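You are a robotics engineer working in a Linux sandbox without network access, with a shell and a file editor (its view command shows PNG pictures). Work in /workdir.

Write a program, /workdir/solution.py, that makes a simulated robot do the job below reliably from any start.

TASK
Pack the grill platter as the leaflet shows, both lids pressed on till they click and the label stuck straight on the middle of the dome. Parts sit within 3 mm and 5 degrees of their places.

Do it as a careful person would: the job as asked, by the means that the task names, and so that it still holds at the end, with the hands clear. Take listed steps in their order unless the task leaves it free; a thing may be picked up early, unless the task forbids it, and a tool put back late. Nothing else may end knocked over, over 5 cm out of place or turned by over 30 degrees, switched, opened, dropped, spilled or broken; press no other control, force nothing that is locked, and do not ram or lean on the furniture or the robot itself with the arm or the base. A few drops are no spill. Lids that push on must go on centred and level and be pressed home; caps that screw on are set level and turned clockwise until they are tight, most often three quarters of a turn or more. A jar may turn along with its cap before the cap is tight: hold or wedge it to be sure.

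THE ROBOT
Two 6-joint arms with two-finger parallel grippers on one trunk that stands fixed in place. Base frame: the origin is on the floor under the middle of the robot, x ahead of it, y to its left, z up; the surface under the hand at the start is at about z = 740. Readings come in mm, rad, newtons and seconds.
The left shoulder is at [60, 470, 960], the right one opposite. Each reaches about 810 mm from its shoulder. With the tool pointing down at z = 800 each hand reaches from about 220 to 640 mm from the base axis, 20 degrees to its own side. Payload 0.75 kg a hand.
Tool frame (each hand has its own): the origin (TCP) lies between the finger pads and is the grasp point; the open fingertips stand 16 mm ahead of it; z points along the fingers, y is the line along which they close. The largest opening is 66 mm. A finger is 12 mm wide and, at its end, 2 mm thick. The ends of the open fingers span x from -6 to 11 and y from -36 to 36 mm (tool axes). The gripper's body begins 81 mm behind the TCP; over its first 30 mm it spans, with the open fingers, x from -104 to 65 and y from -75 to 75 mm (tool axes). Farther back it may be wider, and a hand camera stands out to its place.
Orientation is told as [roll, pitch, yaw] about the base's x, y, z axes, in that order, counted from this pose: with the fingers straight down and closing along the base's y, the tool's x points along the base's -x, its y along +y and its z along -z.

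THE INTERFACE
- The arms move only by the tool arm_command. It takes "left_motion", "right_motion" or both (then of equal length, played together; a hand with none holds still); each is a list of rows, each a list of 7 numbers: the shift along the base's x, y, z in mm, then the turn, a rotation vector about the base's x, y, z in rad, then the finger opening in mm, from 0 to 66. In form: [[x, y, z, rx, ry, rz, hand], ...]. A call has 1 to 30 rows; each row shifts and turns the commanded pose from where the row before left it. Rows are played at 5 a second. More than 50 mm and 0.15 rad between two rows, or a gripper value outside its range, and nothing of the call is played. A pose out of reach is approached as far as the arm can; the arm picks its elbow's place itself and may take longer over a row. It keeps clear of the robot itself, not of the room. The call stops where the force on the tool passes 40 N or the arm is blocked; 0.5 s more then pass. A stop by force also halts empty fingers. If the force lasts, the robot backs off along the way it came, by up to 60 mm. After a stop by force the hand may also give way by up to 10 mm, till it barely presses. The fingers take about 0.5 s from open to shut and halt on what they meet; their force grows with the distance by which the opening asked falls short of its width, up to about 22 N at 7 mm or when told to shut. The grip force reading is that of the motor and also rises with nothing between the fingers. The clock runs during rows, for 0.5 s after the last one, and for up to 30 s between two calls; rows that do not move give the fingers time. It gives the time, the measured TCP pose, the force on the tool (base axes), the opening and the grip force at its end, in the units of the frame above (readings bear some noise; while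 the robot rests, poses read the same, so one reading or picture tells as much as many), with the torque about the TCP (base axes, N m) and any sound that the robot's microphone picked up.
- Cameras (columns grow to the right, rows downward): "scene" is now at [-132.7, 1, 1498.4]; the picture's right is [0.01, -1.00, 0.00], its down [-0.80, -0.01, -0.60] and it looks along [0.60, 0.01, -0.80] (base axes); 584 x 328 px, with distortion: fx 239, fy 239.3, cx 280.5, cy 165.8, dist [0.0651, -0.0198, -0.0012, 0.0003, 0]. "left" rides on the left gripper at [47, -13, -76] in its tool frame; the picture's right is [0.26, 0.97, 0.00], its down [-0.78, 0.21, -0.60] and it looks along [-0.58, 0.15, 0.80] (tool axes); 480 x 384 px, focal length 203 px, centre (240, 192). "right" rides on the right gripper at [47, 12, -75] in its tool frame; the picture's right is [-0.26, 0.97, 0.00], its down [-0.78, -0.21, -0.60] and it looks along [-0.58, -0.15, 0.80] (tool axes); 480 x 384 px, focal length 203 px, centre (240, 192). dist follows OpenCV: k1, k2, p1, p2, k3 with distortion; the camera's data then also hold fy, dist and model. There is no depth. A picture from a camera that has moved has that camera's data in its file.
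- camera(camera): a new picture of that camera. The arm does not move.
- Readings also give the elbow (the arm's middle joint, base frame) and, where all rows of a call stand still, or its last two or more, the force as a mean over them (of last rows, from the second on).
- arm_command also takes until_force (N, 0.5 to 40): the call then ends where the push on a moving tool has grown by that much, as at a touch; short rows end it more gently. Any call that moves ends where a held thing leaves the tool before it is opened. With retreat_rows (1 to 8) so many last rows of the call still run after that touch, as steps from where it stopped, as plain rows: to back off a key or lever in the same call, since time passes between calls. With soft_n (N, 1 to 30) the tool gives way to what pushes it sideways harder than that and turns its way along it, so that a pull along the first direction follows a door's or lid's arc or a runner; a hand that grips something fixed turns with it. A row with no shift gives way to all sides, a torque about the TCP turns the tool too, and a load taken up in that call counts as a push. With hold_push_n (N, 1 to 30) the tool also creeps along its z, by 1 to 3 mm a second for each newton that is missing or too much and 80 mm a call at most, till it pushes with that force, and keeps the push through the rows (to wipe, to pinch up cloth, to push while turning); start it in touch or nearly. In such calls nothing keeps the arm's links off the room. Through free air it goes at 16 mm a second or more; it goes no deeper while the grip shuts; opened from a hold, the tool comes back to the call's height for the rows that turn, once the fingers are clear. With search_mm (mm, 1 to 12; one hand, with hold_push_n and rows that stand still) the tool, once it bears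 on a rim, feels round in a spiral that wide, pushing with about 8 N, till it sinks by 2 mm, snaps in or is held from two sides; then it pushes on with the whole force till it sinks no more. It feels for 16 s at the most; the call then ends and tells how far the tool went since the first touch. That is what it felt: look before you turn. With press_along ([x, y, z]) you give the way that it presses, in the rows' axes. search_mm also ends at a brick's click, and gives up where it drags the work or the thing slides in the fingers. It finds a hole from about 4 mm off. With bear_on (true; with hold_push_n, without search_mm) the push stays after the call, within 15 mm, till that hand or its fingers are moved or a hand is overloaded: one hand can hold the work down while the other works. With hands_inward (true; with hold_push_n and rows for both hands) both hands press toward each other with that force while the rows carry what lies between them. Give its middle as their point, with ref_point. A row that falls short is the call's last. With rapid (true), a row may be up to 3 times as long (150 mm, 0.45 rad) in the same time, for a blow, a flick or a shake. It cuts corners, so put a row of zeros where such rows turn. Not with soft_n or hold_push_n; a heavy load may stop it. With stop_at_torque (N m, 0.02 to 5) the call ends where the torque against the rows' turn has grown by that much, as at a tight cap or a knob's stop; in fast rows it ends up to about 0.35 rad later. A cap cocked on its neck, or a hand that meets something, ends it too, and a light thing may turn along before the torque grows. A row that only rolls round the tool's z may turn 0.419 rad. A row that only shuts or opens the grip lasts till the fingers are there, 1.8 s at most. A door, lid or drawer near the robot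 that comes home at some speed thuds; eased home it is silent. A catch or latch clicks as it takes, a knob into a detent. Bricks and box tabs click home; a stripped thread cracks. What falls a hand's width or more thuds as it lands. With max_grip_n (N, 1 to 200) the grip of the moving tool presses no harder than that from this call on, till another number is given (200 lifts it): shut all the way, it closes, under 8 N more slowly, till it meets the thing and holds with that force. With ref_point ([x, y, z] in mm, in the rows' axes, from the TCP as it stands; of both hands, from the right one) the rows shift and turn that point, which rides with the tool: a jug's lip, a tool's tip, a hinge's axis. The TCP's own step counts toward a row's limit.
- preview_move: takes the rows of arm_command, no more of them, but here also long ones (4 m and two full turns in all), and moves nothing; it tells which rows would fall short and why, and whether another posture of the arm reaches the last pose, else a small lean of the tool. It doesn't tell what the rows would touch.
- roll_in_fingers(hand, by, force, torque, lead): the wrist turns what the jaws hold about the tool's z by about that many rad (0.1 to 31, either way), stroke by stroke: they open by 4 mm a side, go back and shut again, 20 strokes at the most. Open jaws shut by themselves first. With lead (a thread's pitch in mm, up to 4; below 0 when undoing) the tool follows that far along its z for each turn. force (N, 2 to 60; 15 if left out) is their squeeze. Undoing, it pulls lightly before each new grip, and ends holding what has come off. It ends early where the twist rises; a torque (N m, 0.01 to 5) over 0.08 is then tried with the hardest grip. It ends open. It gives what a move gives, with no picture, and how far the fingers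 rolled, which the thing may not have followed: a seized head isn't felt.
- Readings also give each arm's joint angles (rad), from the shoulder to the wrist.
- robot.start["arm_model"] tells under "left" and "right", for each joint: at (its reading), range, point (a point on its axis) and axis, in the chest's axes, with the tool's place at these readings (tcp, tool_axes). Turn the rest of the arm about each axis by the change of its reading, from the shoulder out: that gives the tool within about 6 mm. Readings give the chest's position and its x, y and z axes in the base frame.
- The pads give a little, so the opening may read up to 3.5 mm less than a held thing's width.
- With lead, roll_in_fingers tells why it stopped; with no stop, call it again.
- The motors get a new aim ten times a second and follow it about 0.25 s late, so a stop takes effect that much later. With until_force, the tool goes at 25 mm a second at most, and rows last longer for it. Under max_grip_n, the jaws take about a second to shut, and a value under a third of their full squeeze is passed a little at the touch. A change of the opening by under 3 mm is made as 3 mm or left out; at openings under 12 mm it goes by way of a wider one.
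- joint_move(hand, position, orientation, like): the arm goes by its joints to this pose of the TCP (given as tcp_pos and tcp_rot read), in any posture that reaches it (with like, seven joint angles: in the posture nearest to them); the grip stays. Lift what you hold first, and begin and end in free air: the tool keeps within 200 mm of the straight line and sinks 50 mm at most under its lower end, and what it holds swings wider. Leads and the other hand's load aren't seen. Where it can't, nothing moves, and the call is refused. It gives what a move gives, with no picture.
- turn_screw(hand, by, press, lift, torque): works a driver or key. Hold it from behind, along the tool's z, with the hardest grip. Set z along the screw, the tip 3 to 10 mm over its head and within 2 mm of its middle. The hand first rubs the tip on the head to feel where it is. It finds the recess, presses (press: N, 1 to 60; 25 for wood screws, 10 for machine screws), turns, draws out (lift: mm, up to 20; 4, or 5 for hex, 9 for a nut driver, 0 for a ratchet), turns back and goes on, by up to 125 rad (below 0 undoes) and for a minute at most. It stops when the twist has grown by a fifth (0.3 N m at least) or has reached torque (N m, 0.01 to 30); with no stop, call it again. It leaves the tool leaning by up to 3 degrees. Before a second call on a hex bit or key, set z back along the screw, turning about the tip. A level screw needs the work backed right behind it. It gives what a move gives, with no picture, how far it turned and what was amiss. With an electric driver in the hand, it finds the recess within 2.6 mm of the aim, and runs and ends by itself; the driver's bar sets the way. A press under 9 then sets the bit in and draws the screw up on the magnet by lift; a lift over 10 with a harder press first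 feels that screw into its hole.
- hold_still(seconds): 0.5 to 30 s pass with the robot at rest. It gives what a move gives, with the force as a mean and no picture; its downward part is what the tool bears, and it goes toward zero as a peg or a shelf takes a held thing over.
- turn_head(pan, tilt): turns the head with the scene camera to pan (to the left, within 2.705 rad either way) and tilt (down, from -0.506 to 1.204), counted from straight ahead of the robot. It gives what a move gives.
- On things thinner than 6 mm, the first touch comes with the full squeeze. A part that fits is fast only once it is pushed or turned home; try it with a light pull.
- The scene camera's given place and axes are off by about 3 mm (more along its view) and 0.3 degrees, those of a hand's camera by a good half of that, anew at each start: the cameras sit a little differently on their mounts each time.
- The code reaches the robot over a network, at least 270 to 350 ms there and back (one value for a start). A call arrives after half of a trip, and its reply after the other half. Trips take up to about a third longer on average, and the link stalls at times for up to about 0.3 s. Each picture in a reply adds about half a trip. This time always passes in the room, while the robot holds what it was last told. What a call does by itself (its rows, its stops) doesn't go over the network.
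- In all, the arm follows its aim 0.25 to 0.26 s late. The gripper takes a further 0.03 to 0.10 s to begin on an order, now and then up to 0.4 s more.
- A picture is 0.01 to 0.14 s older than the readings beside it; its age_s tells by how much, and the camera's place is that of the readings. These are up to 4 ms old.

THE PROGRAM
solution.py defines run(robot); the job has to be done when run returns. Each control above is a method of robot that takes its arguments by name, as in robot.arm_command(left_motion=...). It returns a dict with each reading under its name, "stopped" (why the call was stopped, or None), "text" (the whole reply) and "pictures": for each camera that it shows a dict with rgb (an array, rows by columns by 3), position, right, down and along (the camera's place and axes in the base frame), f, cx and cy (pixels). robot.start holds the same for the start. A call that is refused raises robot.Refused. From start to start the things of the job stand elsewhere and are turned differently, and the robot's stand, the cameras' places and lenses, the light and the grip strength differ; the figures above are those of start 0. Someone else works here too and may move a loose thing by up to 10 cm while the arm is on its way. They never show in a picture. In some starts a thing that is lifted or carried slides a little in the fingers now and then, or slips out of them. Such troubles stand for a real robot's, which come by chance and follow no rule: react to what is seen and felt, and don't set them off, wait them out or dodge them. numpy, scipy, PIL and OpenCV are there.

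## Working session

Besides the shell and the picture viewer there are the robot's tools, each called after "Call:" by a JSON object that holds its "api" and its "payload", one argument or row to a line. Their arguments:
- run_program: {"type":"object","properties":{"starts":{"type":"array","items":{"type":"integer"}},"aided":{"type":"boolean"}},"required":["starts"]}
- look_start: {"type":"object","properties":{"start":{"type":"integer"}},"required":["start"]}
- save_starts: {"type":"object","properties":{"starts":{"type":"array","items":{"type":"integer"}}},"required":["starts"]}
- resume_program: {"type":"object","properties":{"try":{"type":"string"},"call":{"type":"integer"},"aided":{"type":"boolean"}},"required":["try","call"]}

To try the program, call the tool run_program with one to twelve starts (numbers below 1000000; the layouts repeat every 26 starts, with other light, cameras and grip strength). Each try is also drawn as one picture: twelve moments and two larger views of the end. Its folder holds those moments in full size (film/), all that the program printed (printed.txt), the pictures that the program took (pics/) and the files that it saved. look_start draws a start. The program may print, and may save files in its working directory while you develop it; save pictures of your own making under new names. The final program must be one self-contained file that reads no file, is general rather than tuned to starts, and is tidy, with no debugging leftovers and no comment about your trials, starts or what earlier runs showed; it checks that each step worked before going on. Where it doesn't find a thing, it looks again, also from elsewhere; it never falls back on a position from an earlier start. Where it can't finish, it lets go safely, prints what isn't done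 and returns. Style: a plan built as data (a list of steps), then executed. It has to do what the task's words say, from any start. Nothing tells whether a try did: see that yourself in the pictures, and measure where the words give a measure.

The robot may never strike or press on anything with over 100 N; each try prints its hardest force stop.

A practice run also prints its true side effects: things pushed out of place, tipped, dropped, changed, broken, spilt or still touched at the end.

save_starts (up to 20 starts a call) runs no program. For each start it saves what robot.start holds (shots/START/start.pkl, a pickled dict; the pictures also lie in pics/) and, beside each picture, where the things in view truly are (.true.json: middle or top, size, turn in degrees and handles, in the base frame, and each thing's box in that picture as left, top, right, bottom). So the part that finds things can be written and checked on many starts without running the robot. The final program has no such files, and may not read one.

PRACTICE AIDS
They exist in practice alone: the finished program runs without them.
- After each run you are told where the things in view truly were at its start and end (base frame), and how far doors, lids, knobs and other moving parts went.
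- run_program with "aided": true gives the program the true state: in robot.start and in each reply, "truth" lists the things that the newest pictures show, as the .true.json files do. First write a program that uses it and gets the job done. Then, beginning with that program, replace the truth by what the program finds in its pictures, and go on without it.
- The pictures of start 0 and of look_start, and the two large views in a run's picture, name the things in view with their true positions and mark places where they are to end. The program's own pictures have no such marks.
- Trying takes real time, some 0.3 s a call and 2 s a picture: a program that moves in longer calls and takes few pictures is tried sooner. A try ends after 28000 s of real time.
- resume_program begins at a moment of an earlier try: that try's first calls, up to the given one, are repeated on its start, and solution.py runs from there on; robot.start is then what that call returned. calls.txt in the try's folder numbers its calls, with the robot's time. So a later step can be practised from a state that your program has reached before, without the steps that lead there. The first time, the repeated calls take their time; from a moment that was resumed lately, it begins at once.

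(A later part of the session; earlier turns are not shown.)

```bash
cd /workdir; cat src/c_things.py
```

```text
# ---------------------------------------------------------------- the things

def sausage_body():
    rings = []
    for x, r in ((43, 12), (47, 11.3), (50, 9.7), (53, 6.6), (54.5, 3.4), (55, 0.5)):
        ring = outline(r, r, r, 0, r / 4)[0]
        rings += [np.c_[np.full(len(ring), k * x), ring[:, 0], np.maximum(ring[:, 1] + 11, 0)] for k in (1, -1)]
    return np.vstack(rings)


TRAY_FLOOR, RING_RIM, SLOT_RIM = 3.0, 6.6, 9.8
ROUND_POCKETS = [(x, y) for x in (-105.0, 105.0) for y in (-70.0, 0.0, 70.0)]
LONG_POCKETS = [(0.0, y) for y in (87.0, -87.0, 51.0, -51.0)]


def tray_walls():
    """Edges of the tray's upright faces, which look darker than its level ones.

    Gives points, the way each face looks, and +1 where the face rises from the edge, -1 where it hangs.
    """
    walls = [((0, 0), 147, 107, 8, TRAY_FLOOR, -1, 1), ((0, 0), 151.7, 111.8, 9, 26, -1, -1)]
    for centre, inner in [(c, 28.1) for c in ROUND_POCKETS] + [((0, 0), 22.6)]:
        outer = inner + 4.4
        walls += [(centre, inner, inner, inner, TRAY_FLOOR, -1, 1), (centre, inner, inner, inner, 7.3, -1, -1),
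                  (centre, outer, outer, outer, 8, 1, -1), (centre, outer, outer, outer, TRAY_FLOOR, 1, 1)]
    for centre in LONG_POCKETS:
        walls += [(centre, 58.7, 13.6, 5, TRAY_FLOOR, -1, 1), (centre, 58.7, 13.6, 5, 10.4, -1, -1)]
    parts = []
    for centre, a, b, r, z, facing, rises in walls:
        points, normals = outline(a, b, r, z, 5)
        parts.append(np.c_[points + [*centre, 0], normals * facing, np.full(len(points), rises)])
    parts = np.vstack(parts)
    return parts[:, :3], parts[:, 3:6], parts[:, 6]


TRAY_WALLS = tray_walls()
PATTY = lathe((23.5, 0), (25.3, 3), (25.8, 9), (25.3, 15), (23.5, 18))

DOME_TOP = 44.7
DOME_RIBS = [box(x - 10.3, x + 10.3, -38, 38, DOME_TOP, 62) for x in (-100, 100)]
LABEL_ON_FEEDER = frame((0, -52.8, 75))

# Each kind: its convex body (origin under its middle) and the colour that sets it off.
KINDS = {
    "tray": (np.vstack([outline(159.8, 119.6, 20, 23.7, 3)[0], outline(159.8, 119.6, 20, 19, 3)[0],
                        outline(156, 116, 17, 26, 3)[0], outline(149, 109, 10, 0, 3)[0]]), "dark"),
    "plain patty": (PATTY, "red"),
    "cheese patty": (np.vstack([PATTY, lathe((20, 20))]), "red"),
    "sausage": (sausage_body(), "red"),
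    "butter cup": (lathe((20, 0), (24.5, 31), (24.5, 32)), "yellow"),
    "cup lid": (lathe((28, 0), (28, 10), (27, 11)), "green"),
    "feeder": (box(-58.8, 58.8, -54.2, 54.2, 0, 71.7), "dark"),
    "dome": (np.vstack([outline(165, 125, 22, 0)[0], outline(148, 106, 12, DOME_TOP)[0]]), "light"),
    "patty board": (box(-130, 130, -95, 95, 0, 8), "light"),
    "sausage board": (box(-145, 145, -45, 45, 0, 8), "light"),
}

# The room that each kind takes, as rounded blocks: middle x, y, half sides, corner radius, top, wall if hollow.
BLOCKS = {
    "tray": [(0, 0, 150, 110, 10, TRAY_FLOOR, 0), (0, 0, 160, 120, 20, 26, 9)],
    "plain patty": [(0, 0, 26, 26, 26, 18, 0)],
    "cheese patty": [(0, 0, 26, 26, 26, 20, 0)],
    "sausage": [(0, 0, 55, 12, 12, 15, 0), (0, 0, 51, 8, 8, 23, 0)],
    "butter cup": [(0, 0, 24.5, 24.5, 24.5, 32, 0)],
    "cup lid": [(0, 0, 28, 28, 28, 11, 0)],
    "feeder": [(0, -4, 60, 60, 0, 75, 0), (0, -52.8, 43, 36, 0, 76, 0)],
    "dome": [(0, 0, 165, 125, 22, 22, 0), (0, 0, 156, 115, 15, DOME_TOP, 0),
             (-100, 0, 10.3, 38, 2, 62, 0), (100, 0, 10.3, 38, 2, 62, 0)],
    "patty board": [(0, 0, 130, 95, 0, 8, 0)],
    "sausage board": [(0, 0, 145, 45, 0, 8, 0)],
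}
BUTTER = lathe((22.3, 30.5))

# A finger, as two convex pieces, when shut; and its three edges that stand out in the hand's picture.
FINGER = (np.array([[9, 0, 16], [-3, 0, 16], [8, 2, 16], [-2, 2, 16], [-26, 4, -53], [-30, 30, -75],
                    [16, 0, -40], [18, 24, -40]], float),
          np.array([[26, 18, -42], [24, 4, -40], [34, 7, -56], [30, 24, -50], [-21, 6, -56], [-15, 5, -78],
                    [32, 6, -73], [20, 28, -73], [-30, 30, -78]], float))
FINGER_EDGES = (((-1.8, 0.2, 16.1), (-21.7, 5.6, -40.1), 24), ((-1, 0.1, 16.7), (7, 0.2, 16.9), 6),
                ((8.2, 2.8, 16.0), (14.6, 15.6, -14.8), 16))

# The rest of the hand: the fingers' rail, a rear housing and the motor as x, y and z ranges, and the camera.
HAND_BOXES = ((-20, 20, -75, 75, -103, -81), (-104, -28, -28, 28, -140, -103), (-32, 32, -36, 36, -215, -103))
HAND_CAMERA = np.array([(x, y, z) for x, z in ((55, -70), (65, -84), (50, -98), (38, -82)) for y in (-25, -8, 8, 25)])


def hand_shell():
    points = [HAND_CAMERA]
    for ranges in HAND_BOXES:
        low, high = np.array(ranges[::2]), np.array(ranges[1::2])
        grid = np.array(list(itertools.product(*(np.linspace(a, b, (b - a) // 24 + 2) for a, b in zip(low, high)))))
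        points.append(grid[((grid == low) | (grid == high)).any(1)])
    return np.vstack(points)


HAND_SHELL = hand_shell()


def finger_shell(gap):
    return np.array([(x, side * (gap / 2 + y), 16 - back) for back in (0, 4, 8, 13, 19, 27, 38, 52, 68)
                     for x in (-3 - back / 3, 3, 9 + back / 8 + max(0, back - 40) * 0.6)
                     for y in (0, 2 + back * 0.39) for side in (1, -1)])


def room_around(points, blocks):
    """Each point's distance from the nearest block, or from the table."""
    x, y, yaw, a, b, r, top, wall = blocks.T
    dx, dy = points[:, :1] - x, points[:, 1:2] - y
    beside = beyond_outline(dx * np.cos(yaw) + dy * np.sin(yaw), dy * np.cos(yaw) - dx * np.sin(yaw), a, b, r)
    beside = np.where(wall > 0, np.maximum(beside, -beside - wall), beside)
    above = points[:, 2:] - top
    room = np.where((beside > 0) & (above > 0), np.hypot(beside, above), np.maximum(beside, above))
    return np.minimum(room.min(1, initial=1000), points[:, 2] - TABLE)


RESTING = np.array([1, 1, 0.02, 0.0002, 0.0002, 0.012])


class Thing:
    """Something on the table or in a hand; its frame is kept in the axes of whatever carries it."""

    def __init__(self, kind, belief):
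        self.kind, self.belief = kind, belief
        self.body, self.colour = KINDS[kind]
        self.part = belief.add(np.ones(6))
        self.base = self.holder = None
        self.packed = False

    def put(self, T, spread, holder=None):
        self.base, self.holder = T, holder
        self.belief.reset(self.part, spread)

    @property
    def local(self):
        return nudged(self.base, self.belief.x[self.part])

    @property
    def pose(self):
        return self.local if self.holder is None else self.holder.pose @ self.local

    @property
    def place(self):
        return self.pose[:3, 3]

    def blocks(self):
        T = self.pose
        return [(*apply(T, [x, y, 0])[:2], yaw_of(T), a, b, r, T[2, 3] + top, wall)
                for x, y, a, b, r, top, wall in BLOCKS[self.kind]]
```

```bash
cd /workdir; cat src/d_vision.py src/e_find.py
```

```text
# ---------------------------------------------------------------- pictures

def sample(image, uv, mode=cv2.INTER_LINEAR, outside=0):
    uv = np.asarray(uv, np.float32)
    flat = uv.reshape(-1, 1, 2) if uv.ndim != 3 else uv
    if flat.size == 0:
        return np.zeros(uv.shape[:-1] + image.shape[2:], image.dtype)
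    parts = [cv2.remap(image, flat[k:k + 30000], None, mode, borderValue=outside) for k in range(0, len(flat), 30000)]
    return np.concatenate(parts).reshape(uv.shape[:-1] + image.shape[2:])


class View:
    """A picture, its camera, and maps of the colours that the things are told by."""

    def __init__(self, picture, pose=None):
        self.focus = np.array([picture["f"], picture.get("fy", picture["f"])], float)
        self.centre = np.array([picture["cx"], picture["cy"]], float)
        self.lens = picture.get("dist")
        axes = np.array([picture["right"], picture["down"], picture["along"]], float).T
        self.pose = frame(picture["position"], axes) if pose is None else pose
        rgb = picture["rgb"].astype(np.float32)
        self.size = np.array(rgb.shape[1::-1])
        pixels = rgb.reshape(-1, 3)[::7]
        grey = pixels[(pixels.min(1) > 70) & (pixels.max(1) < 245) & (pixels.max(1) < 1.5 * pixels.min(1))]
        cast = np.median(grey / grey.mean(1, keepdims=True), 0) if len(grey) > 200 else np.ones(3, np.float32)
        self.rgb = rgb / cast
        r, g, b = cv2.split(cv2.GaussianBlur(self.rgb, (0, 0), 0.6))
        light = (r + g + b) / 3
        self.maps = {
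            "red": (r - np.minimum(g, b)) / 70,
            "yellow": (np.minimum(r, g) - b) / 35,
            "green": (g - np.maximum(r, b)) / 35,
            "dark": np.clip((140 - light) / 100, 0, 1),
            "shade": -np.log(light + 8) * 1.5,
            "light": light / 100,
        }
        self.hidden = np.zeros(rgb.shape[:2], np.uint8)

    def project(self, P):
        X = (P - self.pose[:3, 3]) @ self.pose[:3, :3]
        xy = X[..., :2] / np.maximum(X[..., 2:], 1)
        if self.lens is not None:
            k1, k2, p1, p2, k3 = self.lens
            x, y = xy[..., :1], xy[..., 1:]
            r2 = np.minimum(x * x + y * y, 2.6)
            xy = xy * (1 + r2 * (k1 + r2 * (k2 + r2 * k3))) + np.concatenate(
                [2 * p1 * x * y + p2 * (r2 + 2 * x * x), 2 * p2 * x * y + p1 * (r2 + 2 * y * y)], -1)
        return self.centre + self.focus * xy, X[..., 2]

    def within(self, uv, margin=2):
        return np.all((uv >= margin) & (uv <= self.size - 1 - margin), -1)

    def cover(self, mask, vertices, value=1):
        """Paints a convex body's shape into a mask."""
        uv, depth = self.project(vertices)
        if (depth > 3).sum() > 2:
            hull = cv2.convexHull(np.clip(uv[depth > 3] * 4, -20000, 20000).astype(np.int32))
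            cv2.fillConvexPoly(mask, hull, value, shift=2)

    def silhouette(self, vertices, step=3.0):
        """Points along a convex body's outline, with the outward normals in the picture."""
        uv, depth = self.project(vertices)
        ahead = depth > 15
        if ahead.sum() < 3:
            return np.zeros((0, 3)), np.zeros((0, 2))
        vertices, uv, depth = vertices[ahead], uv[ahead], depth[ahead]
        a = cv2.convexHull(uv.astype(np.float32), returnPoints=False)[:, 0]
        b = np.roll(a, -1)
        side = uv[b] - uv[a]
        length = np.linalg.norm(side, axis=1) + 1e-9
        ends = np.r_[0, np.cumsum(length)]
        along = np.arange(step / 2, ends[-1], step)
        k = np.searchsorted(ends, along) - 1
        t = (along - ends[k]) / length[k]
        t = t * depth[a[k]] / (t * depth[a[k]] + (1 - t) * depth[b[k]])
        points = vertices[a[k]] + (vertices[b[k]] - vertices[a[k]]) * t[:, None]
        normals = np.c_[side[k, 1], -side[k, 0]] / length[k, None]
        if ((uv[a[k]] - uv.mean(0)) * normals).sum() < 0:
            normals = -normals
        whole = ahead.all() | (np.linalg.norm(vertices[b[k]] - vertices[a[k]], axis=1) < 12)
        return points[whole], normals[whole]

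    def across(self, points, tangents, toward):
        """Normals in the picture of lines through points, on the side of the given directions."""
        uv = self.project(points)[0]
        d = self.project(points + 0.2 * tangents)[0] - uv
        n = np.c_[d[:, 1], -d[:, 0]] / (np.linalg.norm(d, axis=1, keepdims=True) + 1e-9)
        reach = ((self.project(points + toward)[0] - uv) * n).sum(1)
        return n * np.sign(reach)[:, None], np.abs(reach)

    def find_edges(self, colour, points, normals, span, hidden, least=0.15):
        """Looks along each normal for the place where a colour ends.

        Gives the pixels, which points could be looked at, and which of them showed an edge.
        """
        uv = self.project(points)[0]
        t = np.arange(-span - 1.5, span + 1.6, 0.5)
        line = uv[:, None] + normals[:, None] * t[None, :, None]
        values = sample(self.maps[colour], line)
        blocked = (sample(hidden, line, cv2.INTER_NEAREST, 1) > 0) | ~self.within(line, 1)
        fall = np.where(blocked[:, :-4] | blocked[:, 4:], 0, values[:, :-4] - values[:, 4:])
        t = t[2:-2]
        k = np.clip((fall * (1 - 0.5 * (t / (span + 1)) ** 2)).argmax(1), 1, len(t) - 2)
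        a, b, c = (fall[np.arange(len(uv)), k + j] for j in (-1, 0, 1))
        offset = t[k] + 0.5 * np.clip(0.5 * (a - c) / np.minimum(a - 2 * b + c, -1e-6), -1, 1)
        middle = len(t) // 2 + 2
        open_ = ~blocked[:, middle - 3:middle + 4].any(1)
        return uv + normals * offset[:, None], open_, open_ & (b > least) & (a > 0) & (c > 0)


def grown(mask, by):
    return cv2.dilate(mask, np.ones((2 * by + 1, 2 * by + 1), np.uint8))


def finger_pieces(gap):
    return [(piece + [0, gap / 2, 0]) * [1, k, 1] for piece in FINGER for k in (1, -1)]


def arm_mask(view, arm):
    """Where an arm and its hand stand in a picture."""
    mask = np.zeros_like(view.hidden)
    tool, joints, _ = arm.chain.links(arm.q + arm.error(arm.q))
    for piece in [box(*ranges) for ranges in HAND_BOXES] + [HAND_CAMERA] + finger_pieces(arm.gap):
        view.cover(mask, apply(tool, piece))
    for a, b in ((joints[0] - 120 * UP, joints[0]), (joints[0], joints[2]), (joints[2], joints[3])):
        for t in np.linspace(0, 1, 9):
            view.cover(mask, box(-42, 42, -42, 42, -42, 42) + a + (b - a) * t)
    return grown(mask, 4)


def thing_edges(view, thing, span):
    """The edges that a thing should show, in groups of (colour, points, normals, share of full weight)."""
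    T = thing.pose
    if thing.kind == "dome":
        return []
    if thing.kind == "butter cup":
        return [("yellow", *view.silhouette(apply(T, BUTTER)), 1)]
    groups = [(thing.colour, *view.silhouette(apply(T, thing.body)), 2 if thing.kind == "tray" else 1)]
    if thing.kind == "tray" and span <= 4:
        points, facing, rises = TRAY_WALLS
        sight = apply(inv(T), view.pose[:3, 3]) - points
        sight /= np.linalg.norm(sight, axis=1, keepdims=True)
        at_rim = points + sight * ((26 - points[:, 2]) / np.maximum(sight[:, 2], 0.01))[:, None]
        shows = ((sight * facing).sum(1) > 0.15) & (
            (points[:, 2] > 20) | (np.abs(at_rim[:, :2]) < [150, 110]).all(1))
        points, facing, rises = apply(T, points[shows]), facing[shows] @ T[:3, :3].T, rises[shows]
        normals, width = view.across(points, np.cross(facing, UP), -UP * rises[:, None])
        groups.append(("shade", points[width > 0.25], normals[width > 0.25], 4))
    return groups


def finger_edges(view, arm):
    T, groups = arm.pose, []
    for k in (1, -1):
        for a, b, count in FINGER_EDGES:
            a, b = ((np.array(v) + [0, arm.gap / 2, 0]) * [1, k, 1] for v in (a, b))
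            points = apply(T, a + (b - a) * np.linspace(0.08, 0.9, count)[:, None])
            inside = apply(T, [0, k * (arm.gap / 2 + 4), -10])
            groups.append((points, -view.across(points, np.tile(T[:3, :3] @ (b - a), (count, 1)) / 20,
                                                (inside - points) * 0.05)[0]))
    return [("dark", np.vstack([g[0] for g in groups]), np.vstack([g[1] for g in groups]), 2)]


class Fit:
    """Fits the believed world to one picture of a hand's camera, by the things' edges."""

    def __init__(self, arm, view, things, others=()):
        self.arm, self.view, self.belief = arm, view, arm.belief
        self.things, self.others = things, others
        self.prior = self.belief.x.copy()
        self.certainty = np.linalg.inv(self.belief.cov)
        self.information = self.certainty
        self.support = {}

    def mask_for(self, thing):
        """Where the fingers, the other arm and nearer things hide a thing."""
        eye = self.view.pose[:3, 3]
        mask = np.zeros_like(self.view.hidden)
        for other in [*self.things, *self.others]:
            if other is not thing and other.kind not in ("tray", "dome") and (
                    thing.kind == "tray" or norm(other.place - eye) < norm(thing.place - eye)):
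                self.view.cover(mask, apply(other.pose, other.body))
        return grown(mask, 3) | self.view.hidden

    def measure(self, thing, span):
        view, found, looked = self.view, [], 0
        if thing is None:
            groups, hidden = finger_edges(view, self.arm), np.zeros_like(view.hidden)
        else:
            groups = thing_edges(view, thing, span)
            groups = [(c, P[k], n[k], share) for c, P, n, share in groups
                      for k in [view.within(view.project(P)[0]) & (view.project(P)[1] > 15)] if k.sum() > 3]
            hidden = self.mask_for(thing) if groups else None
        carrier = self.arm.pose if thing is None else thing.pose
        for colour, points, normals, share in groups:
            pixels, open_, seen = view.find_edges(colour, points, normals, span, hidden)
            looked += open_.sum()
            if seen.sum() > 3:
                found.append((apply(inv(carrier), points[seen]), normals[seen], pixels[seen], share))
        return found, looked

    def residuals(self, thing, local, normals, pixels):
        """How far the edges lie from the model, and how that changes with the belief."""
        arm, view = self.arm, self.view
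        tool, eye, axes = arm.pose, view.pose[:3, 3], view.pose[:3, :3]
        carrier = tool if thing is None else thing.pose
        points = apply(carrier, local)
        uv, depth = view.project(points)
        pull = np.c_[normals * view.focus, -(normals * (uv - view.centre)).sum(1)] @ axes.T / depth[:, None]

        def by_motion(about, R=np.eye(3)):
            return np.c_[pull @ R, np.cross(points - about, pull) @ R]

        J = np.zeros((len(points), len(self.prior)))
        J[:, arm.mount] = -by_motion(eye, tool[:3, :3])
        holder = arm if thing is None else thing.holder
        if thing is not None:
            J[:, thing.part] = by_motion(carrier[:3, 3], np.eye(3) if holder is None else holder.pose[:3, :3])
        for mover, sign in ((arm, -1), (holder, 1)):
            if mover is not None and holder is not arm:
                by_joints = sign * by_motion(eye) @ mover.chain.jacobian(mover.q + mover.error(mover.q), eye)
                J[:, mover.offset] += by_joints
                J[:, mover.wobble] += by_joints
        return ((pixels - uv) * normals).sum(1), J, view.focus[0] / depth

    def refine(self, subjects, spans):
        for span in spans:
            self.view.pose = self.arm.camera
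            measured = [(thing, *self.measure(thing, span)) for thing in subjects]
            scale = max(span / 4, 0.6)
            for _ in range(3):
                H, b = self.certainty.copy(), self.certainty @ (self.prior - self.belief.x)
                for thing, found, looked in measured:
                    agreeing = 0
                    for local, normals, pixels, share in found:
                        r, J, zoom = self.residuals(thing, local, normals, pixels)
                        rough = zoom * (0.55 if thing is not None and thing.colour == "red" else 0.1)
                        stray = r - np.clip(np.median(r), -0.7, 0.7)
                        w = min(1, 20 * share / len(r)) / (scale ** 2 + rough ** 2 + stray ** 2)
                        # All of an outline's edges may lie a little too far out or in.
                        common, total = J.T @ w, w.sum() + 1 / (0.4 ** 2 + np.mean(rough) ** 2)
                        H += J.T @ (J * w[:, None]) - np.outer(common, common) / total
                        b += J.T @ (w * r) - common * (w @ r) / total
                        agreeing += int((np.abs(r) < np.hypot(1.6, 2.2 * rough)).sum())
                    self.support[thing] = (agreeing, int(looked))
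                self.belief.x += np.linalg.solve(H, b)
                self.information = H
                self.view.pose = self.arm.camera

    def agrees(self, thing, least=12, share=0.55):
        agreeing, looked = self.support.get(thing, (0, 0))
        return agreeing >= least and agreeing >= share * looked

    def denies(self, thing):
        agreeing, looked = self.support.get(thing, (0, 0))
        return looked >= 10 and agreeing < 0.35 * looked

    def undo(self):
        self.belief.x = self.prior.copy()
        self.information = self.certainty
        self.view.pose = self.arm.camera

    def keep(self):
        self.belief.cov = np.linalg.inv(self.information)


# ---------------------------------------------------------------- finding things

CELL = 3.0
GRID = np.stack(np.meshgrid(np.arange(190, 860, CELL), np.arange(-560, 830, CELL), indexing="ij"), -1)
COUNTS = {"tray": 1, "feeder": 1, "patty board": 1, "sausage board": 1, "plain patty": 3, "cheese patty": 3,
          "sausage": 4, "butter cup": 1, "cup lid": 1, "dome": 1}


def from_above(view, image, height):
    """An image of a view, laid on the level plane so high over the table; hidden cells are not a number."""
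    uv, depth = view.project(np.dstack([GRID, np.full(GRID.shape[:2], TABLE + height)]))
    hidden = (sample(view.hidden, uv, cv2.INTER_NEAREST, 1) > 0) | (depth < 40)
    return np.where(hidden, np.nan, sample(image.astype(np.float32), uv)).astype(np.float32)


def band(top, yaw, a, b, r, inner, outer, middle=(0, 0)):
    """For every cell, the mean over a band along a rounded rectangle's outline, if half of it shows."""
    n = int((math.hypot(a, b) + max(outer, 0) + norm(middle)) / CELL) + 1
    cells = np.stack(np.meshgrid(*[np.arange(-n, n + 1) * CELL] * 2, indexing="ij"), -1) @ rot_z(yaw)[:2, :2]
    d = beyond_outline(cells[..., 0] - middle[0], cells[..., 1] - middle[1], a, b, r)
    weights = (np.clip((d - inner) / CELL + 0.5, 0, 1) * np.clip((outer - d) / CELL + 0.5, 0, 1)).astype(np.float32)
    sums = cv2.filter2D(np.dstack([np.nan_to_num(top), np.isfinite(top).astype(np.float32)]), -1,
                        weights / weights.sum(), borderType=cv2.BORDER_CONSTANT)
    return np.where(sums[..., 1] > 0.5, sums[..., 0] / np.maximum(sums[..., 1], 0.5), np.nan)


def contrast(top, yaw, a, b, r, depth, middle=(0, 0)):
    """How much more of a colour lies just inside a rounded rectangle than just outside it."""
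    return band(top, yaw, a, b, r, -depth, -2, middle) - band(top, yaw, a, b, r, 3, 11, middle)


def best_places(score_at, period, step, least, count=1, apart=40):
    """The best-scoring middles and turns, as (score, x, y, yaw)."""
    yaws = np.arange(0, period, step)
    scores = np.nan_to_num(np.array([score_at(yaw) for yaw in yaws]), nan=-1)
    found = []
    for _ in range(count):
        at = np.array(np.unravel_index(scores.argmax(), scores.shape))
        peak = scores[tuple(at)]
        if peak < least:
            break
        near = scores[np.ix_(*[(k + np.arange(-1, 2)) % n for k, n in zip(at, scores.shape)])]
        lines = [np.moveaxis(near, axis, 0).max((1, 2)) for axis in range(3)]
        fine = [np.clip(0.5 * (a - c) / min(a - 2 * b + c, -1e-6), -0.5, 0.5) for a, b, c in lines]
        middle = GRID[at[1], at[2]] + np.array(fine[1:]) * CELL
        found.append((peak, *middle, yaws[at[0]] + fine[0] * step * (len(yaws) > 2)))
        scores[:, np.linalg.norm(GRID - middle, axis=-1) < apart] = -1
    return found


def detect(view, kinds):
    """Where things of the given kinds lie in a view: for each kind a list of (score, x, y, yaw)."""
    maps, found = view.maps, {}
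    light = maps["light"]
    surface = np.nanmedian(from_above(view, light, 0))
    dark = np.clip((0.75 - light / surface) / 0.35, 0, 1)
    meat = np.clip(maps["red"] / light.clip(0.7) * 3 - 0.3, 0, 1)
    few = math.radians(5)

    def discs(image, height, radius, least, count):
        top = from_above(view, image, height)
        return best_places(lambda _: contrast(top, 0, radius, radius, radius, radius), 1, 1, least, count)

    def slab(image, height, a, b, r, depth, least, step=few, count=1):
        top = from_above(view, image, height)
        return best_places(lambda yaw: contrast(top, yaw, a, b, r, depth), math.pi, step, least, count, 22)

    patties = [(s, x, y, yaw) for s, x, y, yaw in discs(meat, 19, 27, 0.6, 8)]
    cheesy = from_above(view, maps["yellow"] / np.maximum(maps["red"], 0.3), 27)
    has_cheese = [np.nanmean(cheesy[np.linalg.norm(GRID - p[1:3], axis=-1) < 12]) > 0.7 for p in patties]
    for kind in kinds:
        if kind == "tray":
            found[kind] = slab(dark, 20, 161, 121, 20, 14, 0.5)
        elif kind.endswith("patty"):
            found[kind] = [p for p, cheese in zip(patties, has_cheese) if cheese == (kind == "cheese patty")]
        elif kind == "sausage":
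            found[kind] = slab(meat, 19, 55, 12.5, 12, 12, 0.55, 2 * few, 6)
        elif kind == "butter cup":
            butter = np.clip(maps["yellow"] / light.clip(0.7) * 3 - 0.3, 0, 1) * (maps["red"] < 0.8 * maps["yellow"])
            found[kind] = discs(butter, 31, 22, 0.45, 1)
        elif kind == "cup lid":
            found[kind] = discs(np.clip(maps["green"] * 1.5 - 0.2, 0, 1), 8, 29, 0.5, 1)
        elif kind.endswith("board"):
            a, b = BLOCKS[kind][0][2:4]
            found[kind] = slab(np.clip(light / surface * 4 - 4, 0, 1), 8, a, b, 1, 10, 0.15)
        elif kind == "feeder":
            box_top, stripe = from_above(view, dark, 74), from_above(view, meat, 75)
            x, y = LABEL_ON_FEEDER[:2, 3]
            found[kind] = best_places(lambda yaw: (
                band(box_top, yaw, 54, 32, 1, -40, 0, (0, 20)) - band(box_top, yaw, 40, 20, 1, -40, 0, (x, y - 2))
                + band(stripe, yaw, 40, 7, 1, -40, 0, (x, y + 27))) / 2, 2 * math.pi, 1.5 * few, 0.5)
        elif kind == "dome":
            top = from_above(view, np.log(light + 0.05), 55)
            around = cv2.medianBlur((np.nan_to_num(top) * 80 + 128).clip(0, 255).astype(np.uint8), 31)
            relief = top - (around.astype(np.float32) - 128) / 80
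            relief = np.where(np.abs(relief) > 0.3, -0.05, relief.clip(-0.05, 0.08)) + 0 * relief
            found[kind] = best_places(lambda yaw: np.minimum(*(
                band(relief, yaw, 11, 38, 1, -12, -1, (x, 0)) - band(np.abs(relief), yaw, 11, 38, 1, 7, 20, (x, 0))
                for x in (-100, 100))), math.pi, few, 0.01)
    return found
```

```bash
cd /workdir; cat src/f_world.py src/g_moves.py
```

```text
# ---------------------------------------------------------------- the world

class Lost(Trouble):
    """A thing is not where it was believed to be."""


class World:
    """The robot and what it knows of the things around it."""

    def __init__(self, robot):
        self.link, self.belief = Link(robot), Belief()
        self.left, self.right = (Arm(self.link, name, self.belief) for name in ("left", "right"))
        self.arms = (self.left, self.right)
        self.things = []
        for arm in self.arms:
            fit = Fit(arm, View(robot.start["pictures"][arm.name], arm.camera), [])
            fit.refine([None], (14, 9, 5, 3, 2))
            fit.keep()

    def all(self, kind):
        return [thing for thing in self.things if thing.kind == kind]

    def the(self, kind):
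        if not self.all(kind):
            raise Lost(f"no {kind} is in sight")
        return self.all(kind)[0]

    def other(self, arm):
        return self.right if arm is self.left else self.left

    def blocks(self, *without):
        return np.array([block for thing in self.things if thing.holder is None and thing not in without
                         for block in thing.blocks()]).reshape(-1, 8)

    # ---- looking

    def view_from(self, arm):
        picture = self.link.picture(arm.name)
        for each in self.arms:
            each.read()
            keep = fading(each.q - each.seen_at)
            self.belief.loosen(each.wobble, WOBBLE * math.sqrt(1 - keep ** 2) + 1e-5, keep)
            each.seen_at = each.q
        view = View(picture, arm.camera)
        for piece in finger_pieces(arm.gap):
            view.cover(view.hidden, apply(arm.pose, piece))
        view.hidden = grown(view.hidden, 3)
        view.hidden |= arm_mask(view, self.other(arm))
        return view

    def look(self, arm, spans=(12, 7, 4, 2.5, 2)):
        """Takes a picture with a hand's camera and brings the belief into line with it."""
        return self.fit_to(arm, self.view_from(arm), spans)

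    def fit_to(self, arm, view, spans):
        subjects = [thing for thing in self.things if "board" not in thing.kind]
        fit = Fit(arm, view, subjects)
        fit.refine(subjects, spans)
        amiss = [thing for thing in subjects if fit.denies(thing)]
        if amiss:
            fit.undo()
            fit.refine([thing for thing in subjects if thing not in amiss], spans)
        fit.keep()
        return fit

    # ---- getting about

    def shell(self, arm, gap=None):
        """Points on the hand and on what it holds, in the tool's frame."""
        parts = [HAND_SHELL, finger_shell(arm.gap if gap is None else gap)]
        if arm.held:
            parts.append(apply(arm.held.local, arm.held.body[::max(1, len(arm.held.body) // 60)]))
        return np.vstack(parts)

    def travel(self, arm, T, room=25.0, pace=40):
        """Takes the tool to a frame in free air, by the joints, rising over whatever is in the way."""
        goal = arm.joints_for(T)
        if not arm.chain.allows(goal, 0.02):
            raise Trouble(f"the {arm.name} arm's joints don't allow {np.round(T[:3, 3])}")
        count = int(np.abs(goal - arm.q).max() / 0.06) + 2
        path = [arm.q + (goal - arm.q) * k / count for k in range(count + 1)]
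        shell, blocks = self.shell(arm, max(arm.gap, arm.opening)), self.blocks()
        poses = [arm.chain.tool(q + arm.error(q)) for q in path]
        ends = [min(room, room_around(apply(poses[k], shell), blocks).min()) for k in (0, -1)]
        lifts = np.zeros(count + 1)
        for k in range(1, count):
            needed = min(room, ends[0] + 12 * k, ends[1] + 12 * (count - k))
            while room_around(apply(poses[k], shell) + UP * lifts[k], blocks).min() < needed - 1:
                lifts[k] += 5
        apart = np.abs(np.subtract.outer(np.arange(count + 1), np.arange(count + 1)))
        lifts = np.maximum(0, (lifts - 6 * np.maximum(apart - 1, 0)).max(1) * lifts.any())
        lifts[-1] = 0
        for k in np.nonzero(lifts)[0]:
            rise = np.linalg.lstsq(arm.chain.jacobian(path[k], poses[k][:3, 3])[:, 1:3][:3], UP, rcond=None)[0]
            raised = arm.chain.solve(shifted(arm.chain.tool(path[k]), UP * lifts[k]), path[k])
            near = raised is not None and np.abs(raised - path[k]).max() < 0.6
            path[k] = raised if near else path[k] + np.r_[0, np.clip(rise * lifts[k], -0.3, 0.3), 0, 0, 0]
        arm.drive(path[1:], pace)

    def rest(self, arm):
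        """Takes an arm out of the way of the other one and of the head's camera."""
        side = arm.chain.side
        T = frame((270, 470 * side, 1060), leaning(-0.2 * side, 0.3))
        if norm(arm.miss(T)) > 60:
            self.travel(arm, T, 40)

    def rise(self, arm, by, pace=15):
        arm.line_to(shifted(arm.pose, UP * by), pace=pace)


# ---------------------------------------------------------------- choosing grasps

class Grip:
    """How a kind is taken: its width, the opening before, the squeeze, the height of the contact
    and of the lowest fingertip, and the turn that leaves it looking the same."""

    def __init__(self, width, opening, force, level, low, period):
        self.width, self.opening, self.force = width, opening, force
        self.level, self.low, self.period = level, low, period

    def frame(self, heading, tilt, roll, rim):
        """The tool's frame in the thing's, with the fingertips over any rim that stands round it."""
        R = rot_z(heading) @ rot_x(roll) @ leaning(0, tilt)
        drop = 6 * abs(R[2, 0]) + self.width / 2 * abs(R[2, 1])
        depth = max(1.0 if roll else 2.0, (self.level - self.low - drop) / -R[2, 2])
        lowest = self.level - drop + depth * R[2, 2]
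        return frame(UP * (self.level + max(0, rim + 1.2 - lowest)) - R @ [3, 0, 16 - depth], R)


GRIPS = {
    "plain patty": Grip(51.5, 66, 4.5, 13, 6.5, math.pi / 2),
    "cheese patty": Grip(51.5, 66, 4.5, 13, 6.5, math.pi / 2),
    "sausage": Grip(24, 39, 4.5, 11, 6.0, math.pi),
    "butter cup": Grip(49, 66, 4.5, 29, 17, 0),
    "cup lid": Grip(56, 66, 6.0, 8, 2.5, 0),
}
TILTS = np.radians([0, 8, 15, 21, 27, 32, 37, 41, 44, 47])
NO_WAY = 1000.0


def strain(arm, T):
    """How ill a tool frame suits an arm."""
    stretch = max(arm.chain.stretch(T), arm.chain.stretch(shifted(T, 70 * UP)))
    q = arm.chain.solve(T) if stretch < 0.975 else None
    if not arm.chain.allows(q, 0.07):
        return NO_WAY
    to_limit = np.minimum(q - arm.chain.limits[:, 0], arm.chain.limits[:, 1] - q)
    return (max(0, stretch - 0.9) / 0.05) ** 2 + (np.maximum(0, 1 - to_limit / 0.25) ** 2).sum() * 3 + (
        q[5] / 2.5) ** 4 + 0.3 * max(0, 0.5 - abs(q[4])) / 0.1


def crowding(T, gap, blocks):
    """How near the hand comes to other things."""
    fingers = room_around(apply(T, finger_shell(gap)), blocks).min()
    body = room_around(apply(T, HAND_SHELL), blocks).min()
    if fingers < -0.5 or body < 5:
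        return NO_WAY
    return max(0, 1 - fingers / 4) * 4 + max(0, 1 - body / 18) * 6


def rim_around(world, thing, T):
    """The height of the pocket's rim that stands round a thing at that frame, if any."""
    x, y, z = apply(inv(world.the("tray").pose), T[:3, 3])
    if abs(x) > 150 or abs(y) > 110 or z > TRAY_FLOOR + 3:
        return -10.0
    return SLOT_RIM if thing.kind == "sausage" else RING_RIM


class Leg:
    """One carry: an arm, its grasp, and the turn about the upright with which the thing is set down."""

    def __init__(self, cost=NO_WAY, arm=None, grasp=None, turn=0.0):
        self.cost, self.arm, self.grasp, self.turn = cost, arm, grasp, turn


def best_leg(world, arm, thing, source, goal):
    """The easiest way for one arm to take a thing from one frame to another."""
    grip = GRIPS[thing.kind]
    if max(norm(T[:2, 3] - arm.chain.shoulder[:2]) for T in (source, goal)) > 735:
        return Leg()
    source = frame(source[:3, 3], rot_z(yaw_of(source)))
    blocks, rim = world.blocks(thing), rim_around(world, thing, source)
    if thing.kind == "sausage":
        headings, rolls, tilts = np.radians([0, 180]), np.radians([0, -7, 7, -14, 14, -20, 20]), np.r_[TILTS, -TILTS[1:]]
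    else:
        headings, rolls, tilts = np.radians(np.arange(0, 360, 10)), [0], TILTS
    turns = np.arange(0, 6.28, grip.period or math.radians(10))
    best = Leg()
    for tilt, roll in sorted(itertools.product(tilts, rolls), key=lambda pair: abs(pair[0]) + 3 * abs(pair[1])):
        lean = (tilt / 0.4) ** 2 + (roll / 0.12) ** 2
        if lean >= best.cost:
            continue
        costs = {}

        def cost_at(end, heading):
            key = (end is goal, round(math.degrees(heading)) % 360)
            if key not in costs:
                T = end @ grip.frame(heading, tilt, roll, rim)
                cost = strain(arm, T)
                if lean + cost < best.cost:
                    cost += crowding(T, grip.width + 7 if end is goal else grip.opening, blocks)
                costs[key] = cost
            return costs[key]

        for heading in headings:
            if lean + cost_at(source, heading) < best.cost:
                for turn in turns:
                    turned = wrap(yaw_of(goal) + turn - yaw_of(source))
                    cost = lean + cost_at(source, heading) + cost_at(goal, heading + turn) + 0.5 * abs(turned)
                    cost += 2.0 * bool(turn and thing.kind.endswith("patty"))
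                    if cost < best.cost:
                        best = Leg(cost, arm, grip.frame(heading, tilt, roll, rim), turn)
    return best


def waysides(world, thing):
    """Free, level places where a thing may be set down for the other hand, the most suitable first."""
    radius = 62 if thing.kind == "sausage" else 40
    rim = np.vstack([outline(r, r, r, 0, 10)[0] for r in (radius, radius / 2, 1)])
    blocks = world.blocks(thing)
    tray = world.the("tray").pose
    places = [(np.array([x, y, z]), fuss) for x in range(240, 600, 15) for y in range(-180, 181, 15)
              for z, fuss in ((TABLE + 8, 0), (TABLE, 60 if GRIPS[thing.kind].period else 0))]
    if thing.kind.endswith("patty"):
        places += [(apply(tray, [*pocket, TRAY_FLOOR]), 25) for pocket in ROUND_POCKETS]
    found = []
    for place, fuss in places:
        far = max(norm(place[:2] - arm.chain.shoulder[:2]) for arm in world.arms)
        in_pocket = fuss == 25
        if far < 715 and room_around(place + rim * (0.6 if in_pocket else 1) + UP * 6, blocks).min() > 4:
            if room_around(place + rim * 0.7, blocks).max() < 1:
                found.append((max(far, 600) + fuss + 0.1 * norm(place - thing.place), place))
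    chosen = []
    for _, place in sorted(found, key=lambda pair: pair[0]):
        if len(chosen) < 6 and all(norm(place - other) > 35 for other in chosen):
            chosen.append(place)
    return chosen


def next_leg(world, thing, goal):
    """The next carry toward a goal, and the frame at which it ends if that is a wayside."""
    direct = min((best_leg(world, arm, thing, thing.pose, goal) for arm in world.arms), key=lambda leg: leg.cost)
    best = (direct.cost, direct, None)
    if direct.cost > 9:
        giver = min(world.arms, key=lambda arm: norm(thing.place - arm.chain.shoulder))
        for place in waysides(world, thing):
            stop = frame(place, goal[:3, :3])
            first = best_leg(world, giver, thing, thing.pose, stop)
            if first.cost < best[0]:
                cost = first.cost + best_leg(world, world.other(giver), thing, stop, goal).cost + 4
                best = min(best, (cost, first, stop), key=lambda way: way[0])
            if best[0] < 12:
                break
    if best[0] >= NO_WAY:
        raise Trouble(f"no hand can bring the {thing.kind} to its place")
    return best[1:]


# ---------------------------------------------------------------- picking and placing

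def level(T):
    return frame(T[:3, 3], rot_z(yaw_of(T)))


def pick(world, arm, thing, grasp):
    """Takes a thing with the given grasp and lifts it clear."""
    grip = GRIPS[thing.kind]
    tips = (3, 0, 12)
    top = thing.body[:, 2].max()
    world.rest(world.other(arm))
    arm.opening = grip.opening
    world.travel(arm, shifted(level(thing.pose) @ grasp, UP * (top + 50)))
    for height in (top + 8, None):
        if not world.look(arm).agrees(thing, share=0.45):
            raise Lost(f"the {thing.kind} isn't where it was")
        if height:
            arm.line_to(shifted(level(thing.pose) @ grasp, UP * height), pace=15)
    goal = level(thing.pose) @ grasp
    arm.settle_at(shifted(goal, UP * (top + 8)), tips, within=2.0, height=8, tries=2)
    arm.ease_to(goal, tips)
    if arm.settle_at(goal, tips, within=1.5, height=1.2, tries=3) > 4 or arm.miss(goal, tips)[2] < -3.5:
        raise Trouble(f"the fingers didn't get round the {thing.kind}")
    arm.grip(0, grip.force, rows=3)
    if abs(arm.gap - grip.width + 2) > 4.5:
        raise Lost(f"the fingers shut to {arm.gap:.0f} mm on the {thing.kind}")
    take_in_hand(arm, thing, grip.level)
    world.rise(arm, 35)
    check_in_hand(world, arm)


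def take_in_hand(arm, thing, height):
    local = inv(arm.pose) @ thing.pose
    local[1, 3] -= apply(local, [0, 0, height])[1]
    thing.put(local, [0.7, 0.4, 0.7, 0.01, 0.02, 0.01], arm)
    arm.held = thing


def check_in_hand(world, arm, spans=(12, 7, 4, 2.5, 2)):
    """Looks how the thing sits in the fingers now, for it may have slid."""
    thing, belief = arm.held, world.belief
    view = world.view_from(arm)
    before, x, cov = thing.local, belief.x.copy(), belief.cov.copy()
    belief.loosen(thing.part, [4, 0.3, 4, 0.01, 0.06, 0.01])
    fit = world.fit_to(arm, view, spans)
    if np.linalg.norm(apply(thing.local, thing.body) - apply(before, thing.body), axis=1).mean() < 2.5:
        belief.x, belief.cov = x, cov
        belief.loosen(thing.part, [0.25, 0.1, 0.25, 0.002, 0.006, 0.002])
        fit = world.fit_to(arm, view, spans)
    if arm.gap < GRIPS[thing.kind].width - 8 or not fit.agrees(thing, least=8, share=0.4):
        raise Lost(f"the {thing.kind} has left the fingers")
    return fit


def let_go(world, arm, spread=2.5, wider=9):
    thing, arm.held = arm.held, None
    if thing:
        thing.put(level(thing.pose), RESTING * [spread, spread, 1, 1, 1, 3])
    arm.grip(arm.gap + wider, rows=2)
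    for _ in range(3):
        if arm.gap > arm.opening - 2.5:
            break
        # The fingertips are caught inside a rim: ease them in, lift them a little and open again.
        opening = arm.opening
        arm.grip(arm.gap - 3)
        world.rise(arm, 3)
        arm.grip(opening, rows=2)


def place(world, arm, goal, clear=3.0):
    """Sets the held thing down at the frame that goal() gives, steering by the hand's camera."""
    thing = arm.held

    def tool_at(height):
        return shifted(goal(), UP * height) @ inv(thing.local)

    rim = rim_around(world, thing, goal())
    clear += max(rim, 4)
    world.travel(arm, tool_at(45), room=15, pace=30)
    check_in_hand(world, arm)
    arm.line_to(tool_at(clear + 3), pace=12)
    for _ in range(4):
        check_in_hand(world, arm, (7, 4, 2.5, 2))
        foot = thing.local[:3, 3]
        off = norm(arm.miss(tool_at(clear), foot)[:2])
        arm.settle_at(tool_at(clear), foot, height=4)
        if off < 2.0:
            break
    tips = apply(inv(thing.local), finger_shell(arm.gap))[:, 2].min()
    down = tool_at(max(0, rim + 1.2 - tips))
    arm.ease_to(down, foot)
    arm.settle_at(down, foot, within=1.2, height=1.5, tries=3)
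    height = goal()[2, 3]
    let_go(world, arm)
    thing.base[2, 3] = height
    world.rise(arm, thing.body[:, 2].max() + 25)


def bring(world, thing, goal, tolerance=2.6, clear=3.0):
    """Gets a thing to the frame that goal() gives, by way of the other hand if need be."""
    for _ in range(5):
        leg, stop = next_leg(world, thing, goal())
        end = goal if stop is None else (lambda: stop)
        pick(world, leg.arm, thing, leg.grasp)
        place(world, leg.arm, lambda: end() @ frame(R=rot_z(leg.turn)), clear)
        world.belief.loosen(world.the("tray").part, RESTING * 0.15)
        if not world.look(leg.arm).agrees(thing, share=0.45):
            raise Lost(f"the {thing.kind} isn't where it was set down")
        if stop is None and norm(thing.place[:2] - goal()[:2, 3]) < tolerance:
            return
    raise Trouble(f"the {thing.kind} won't sit in its place")
```

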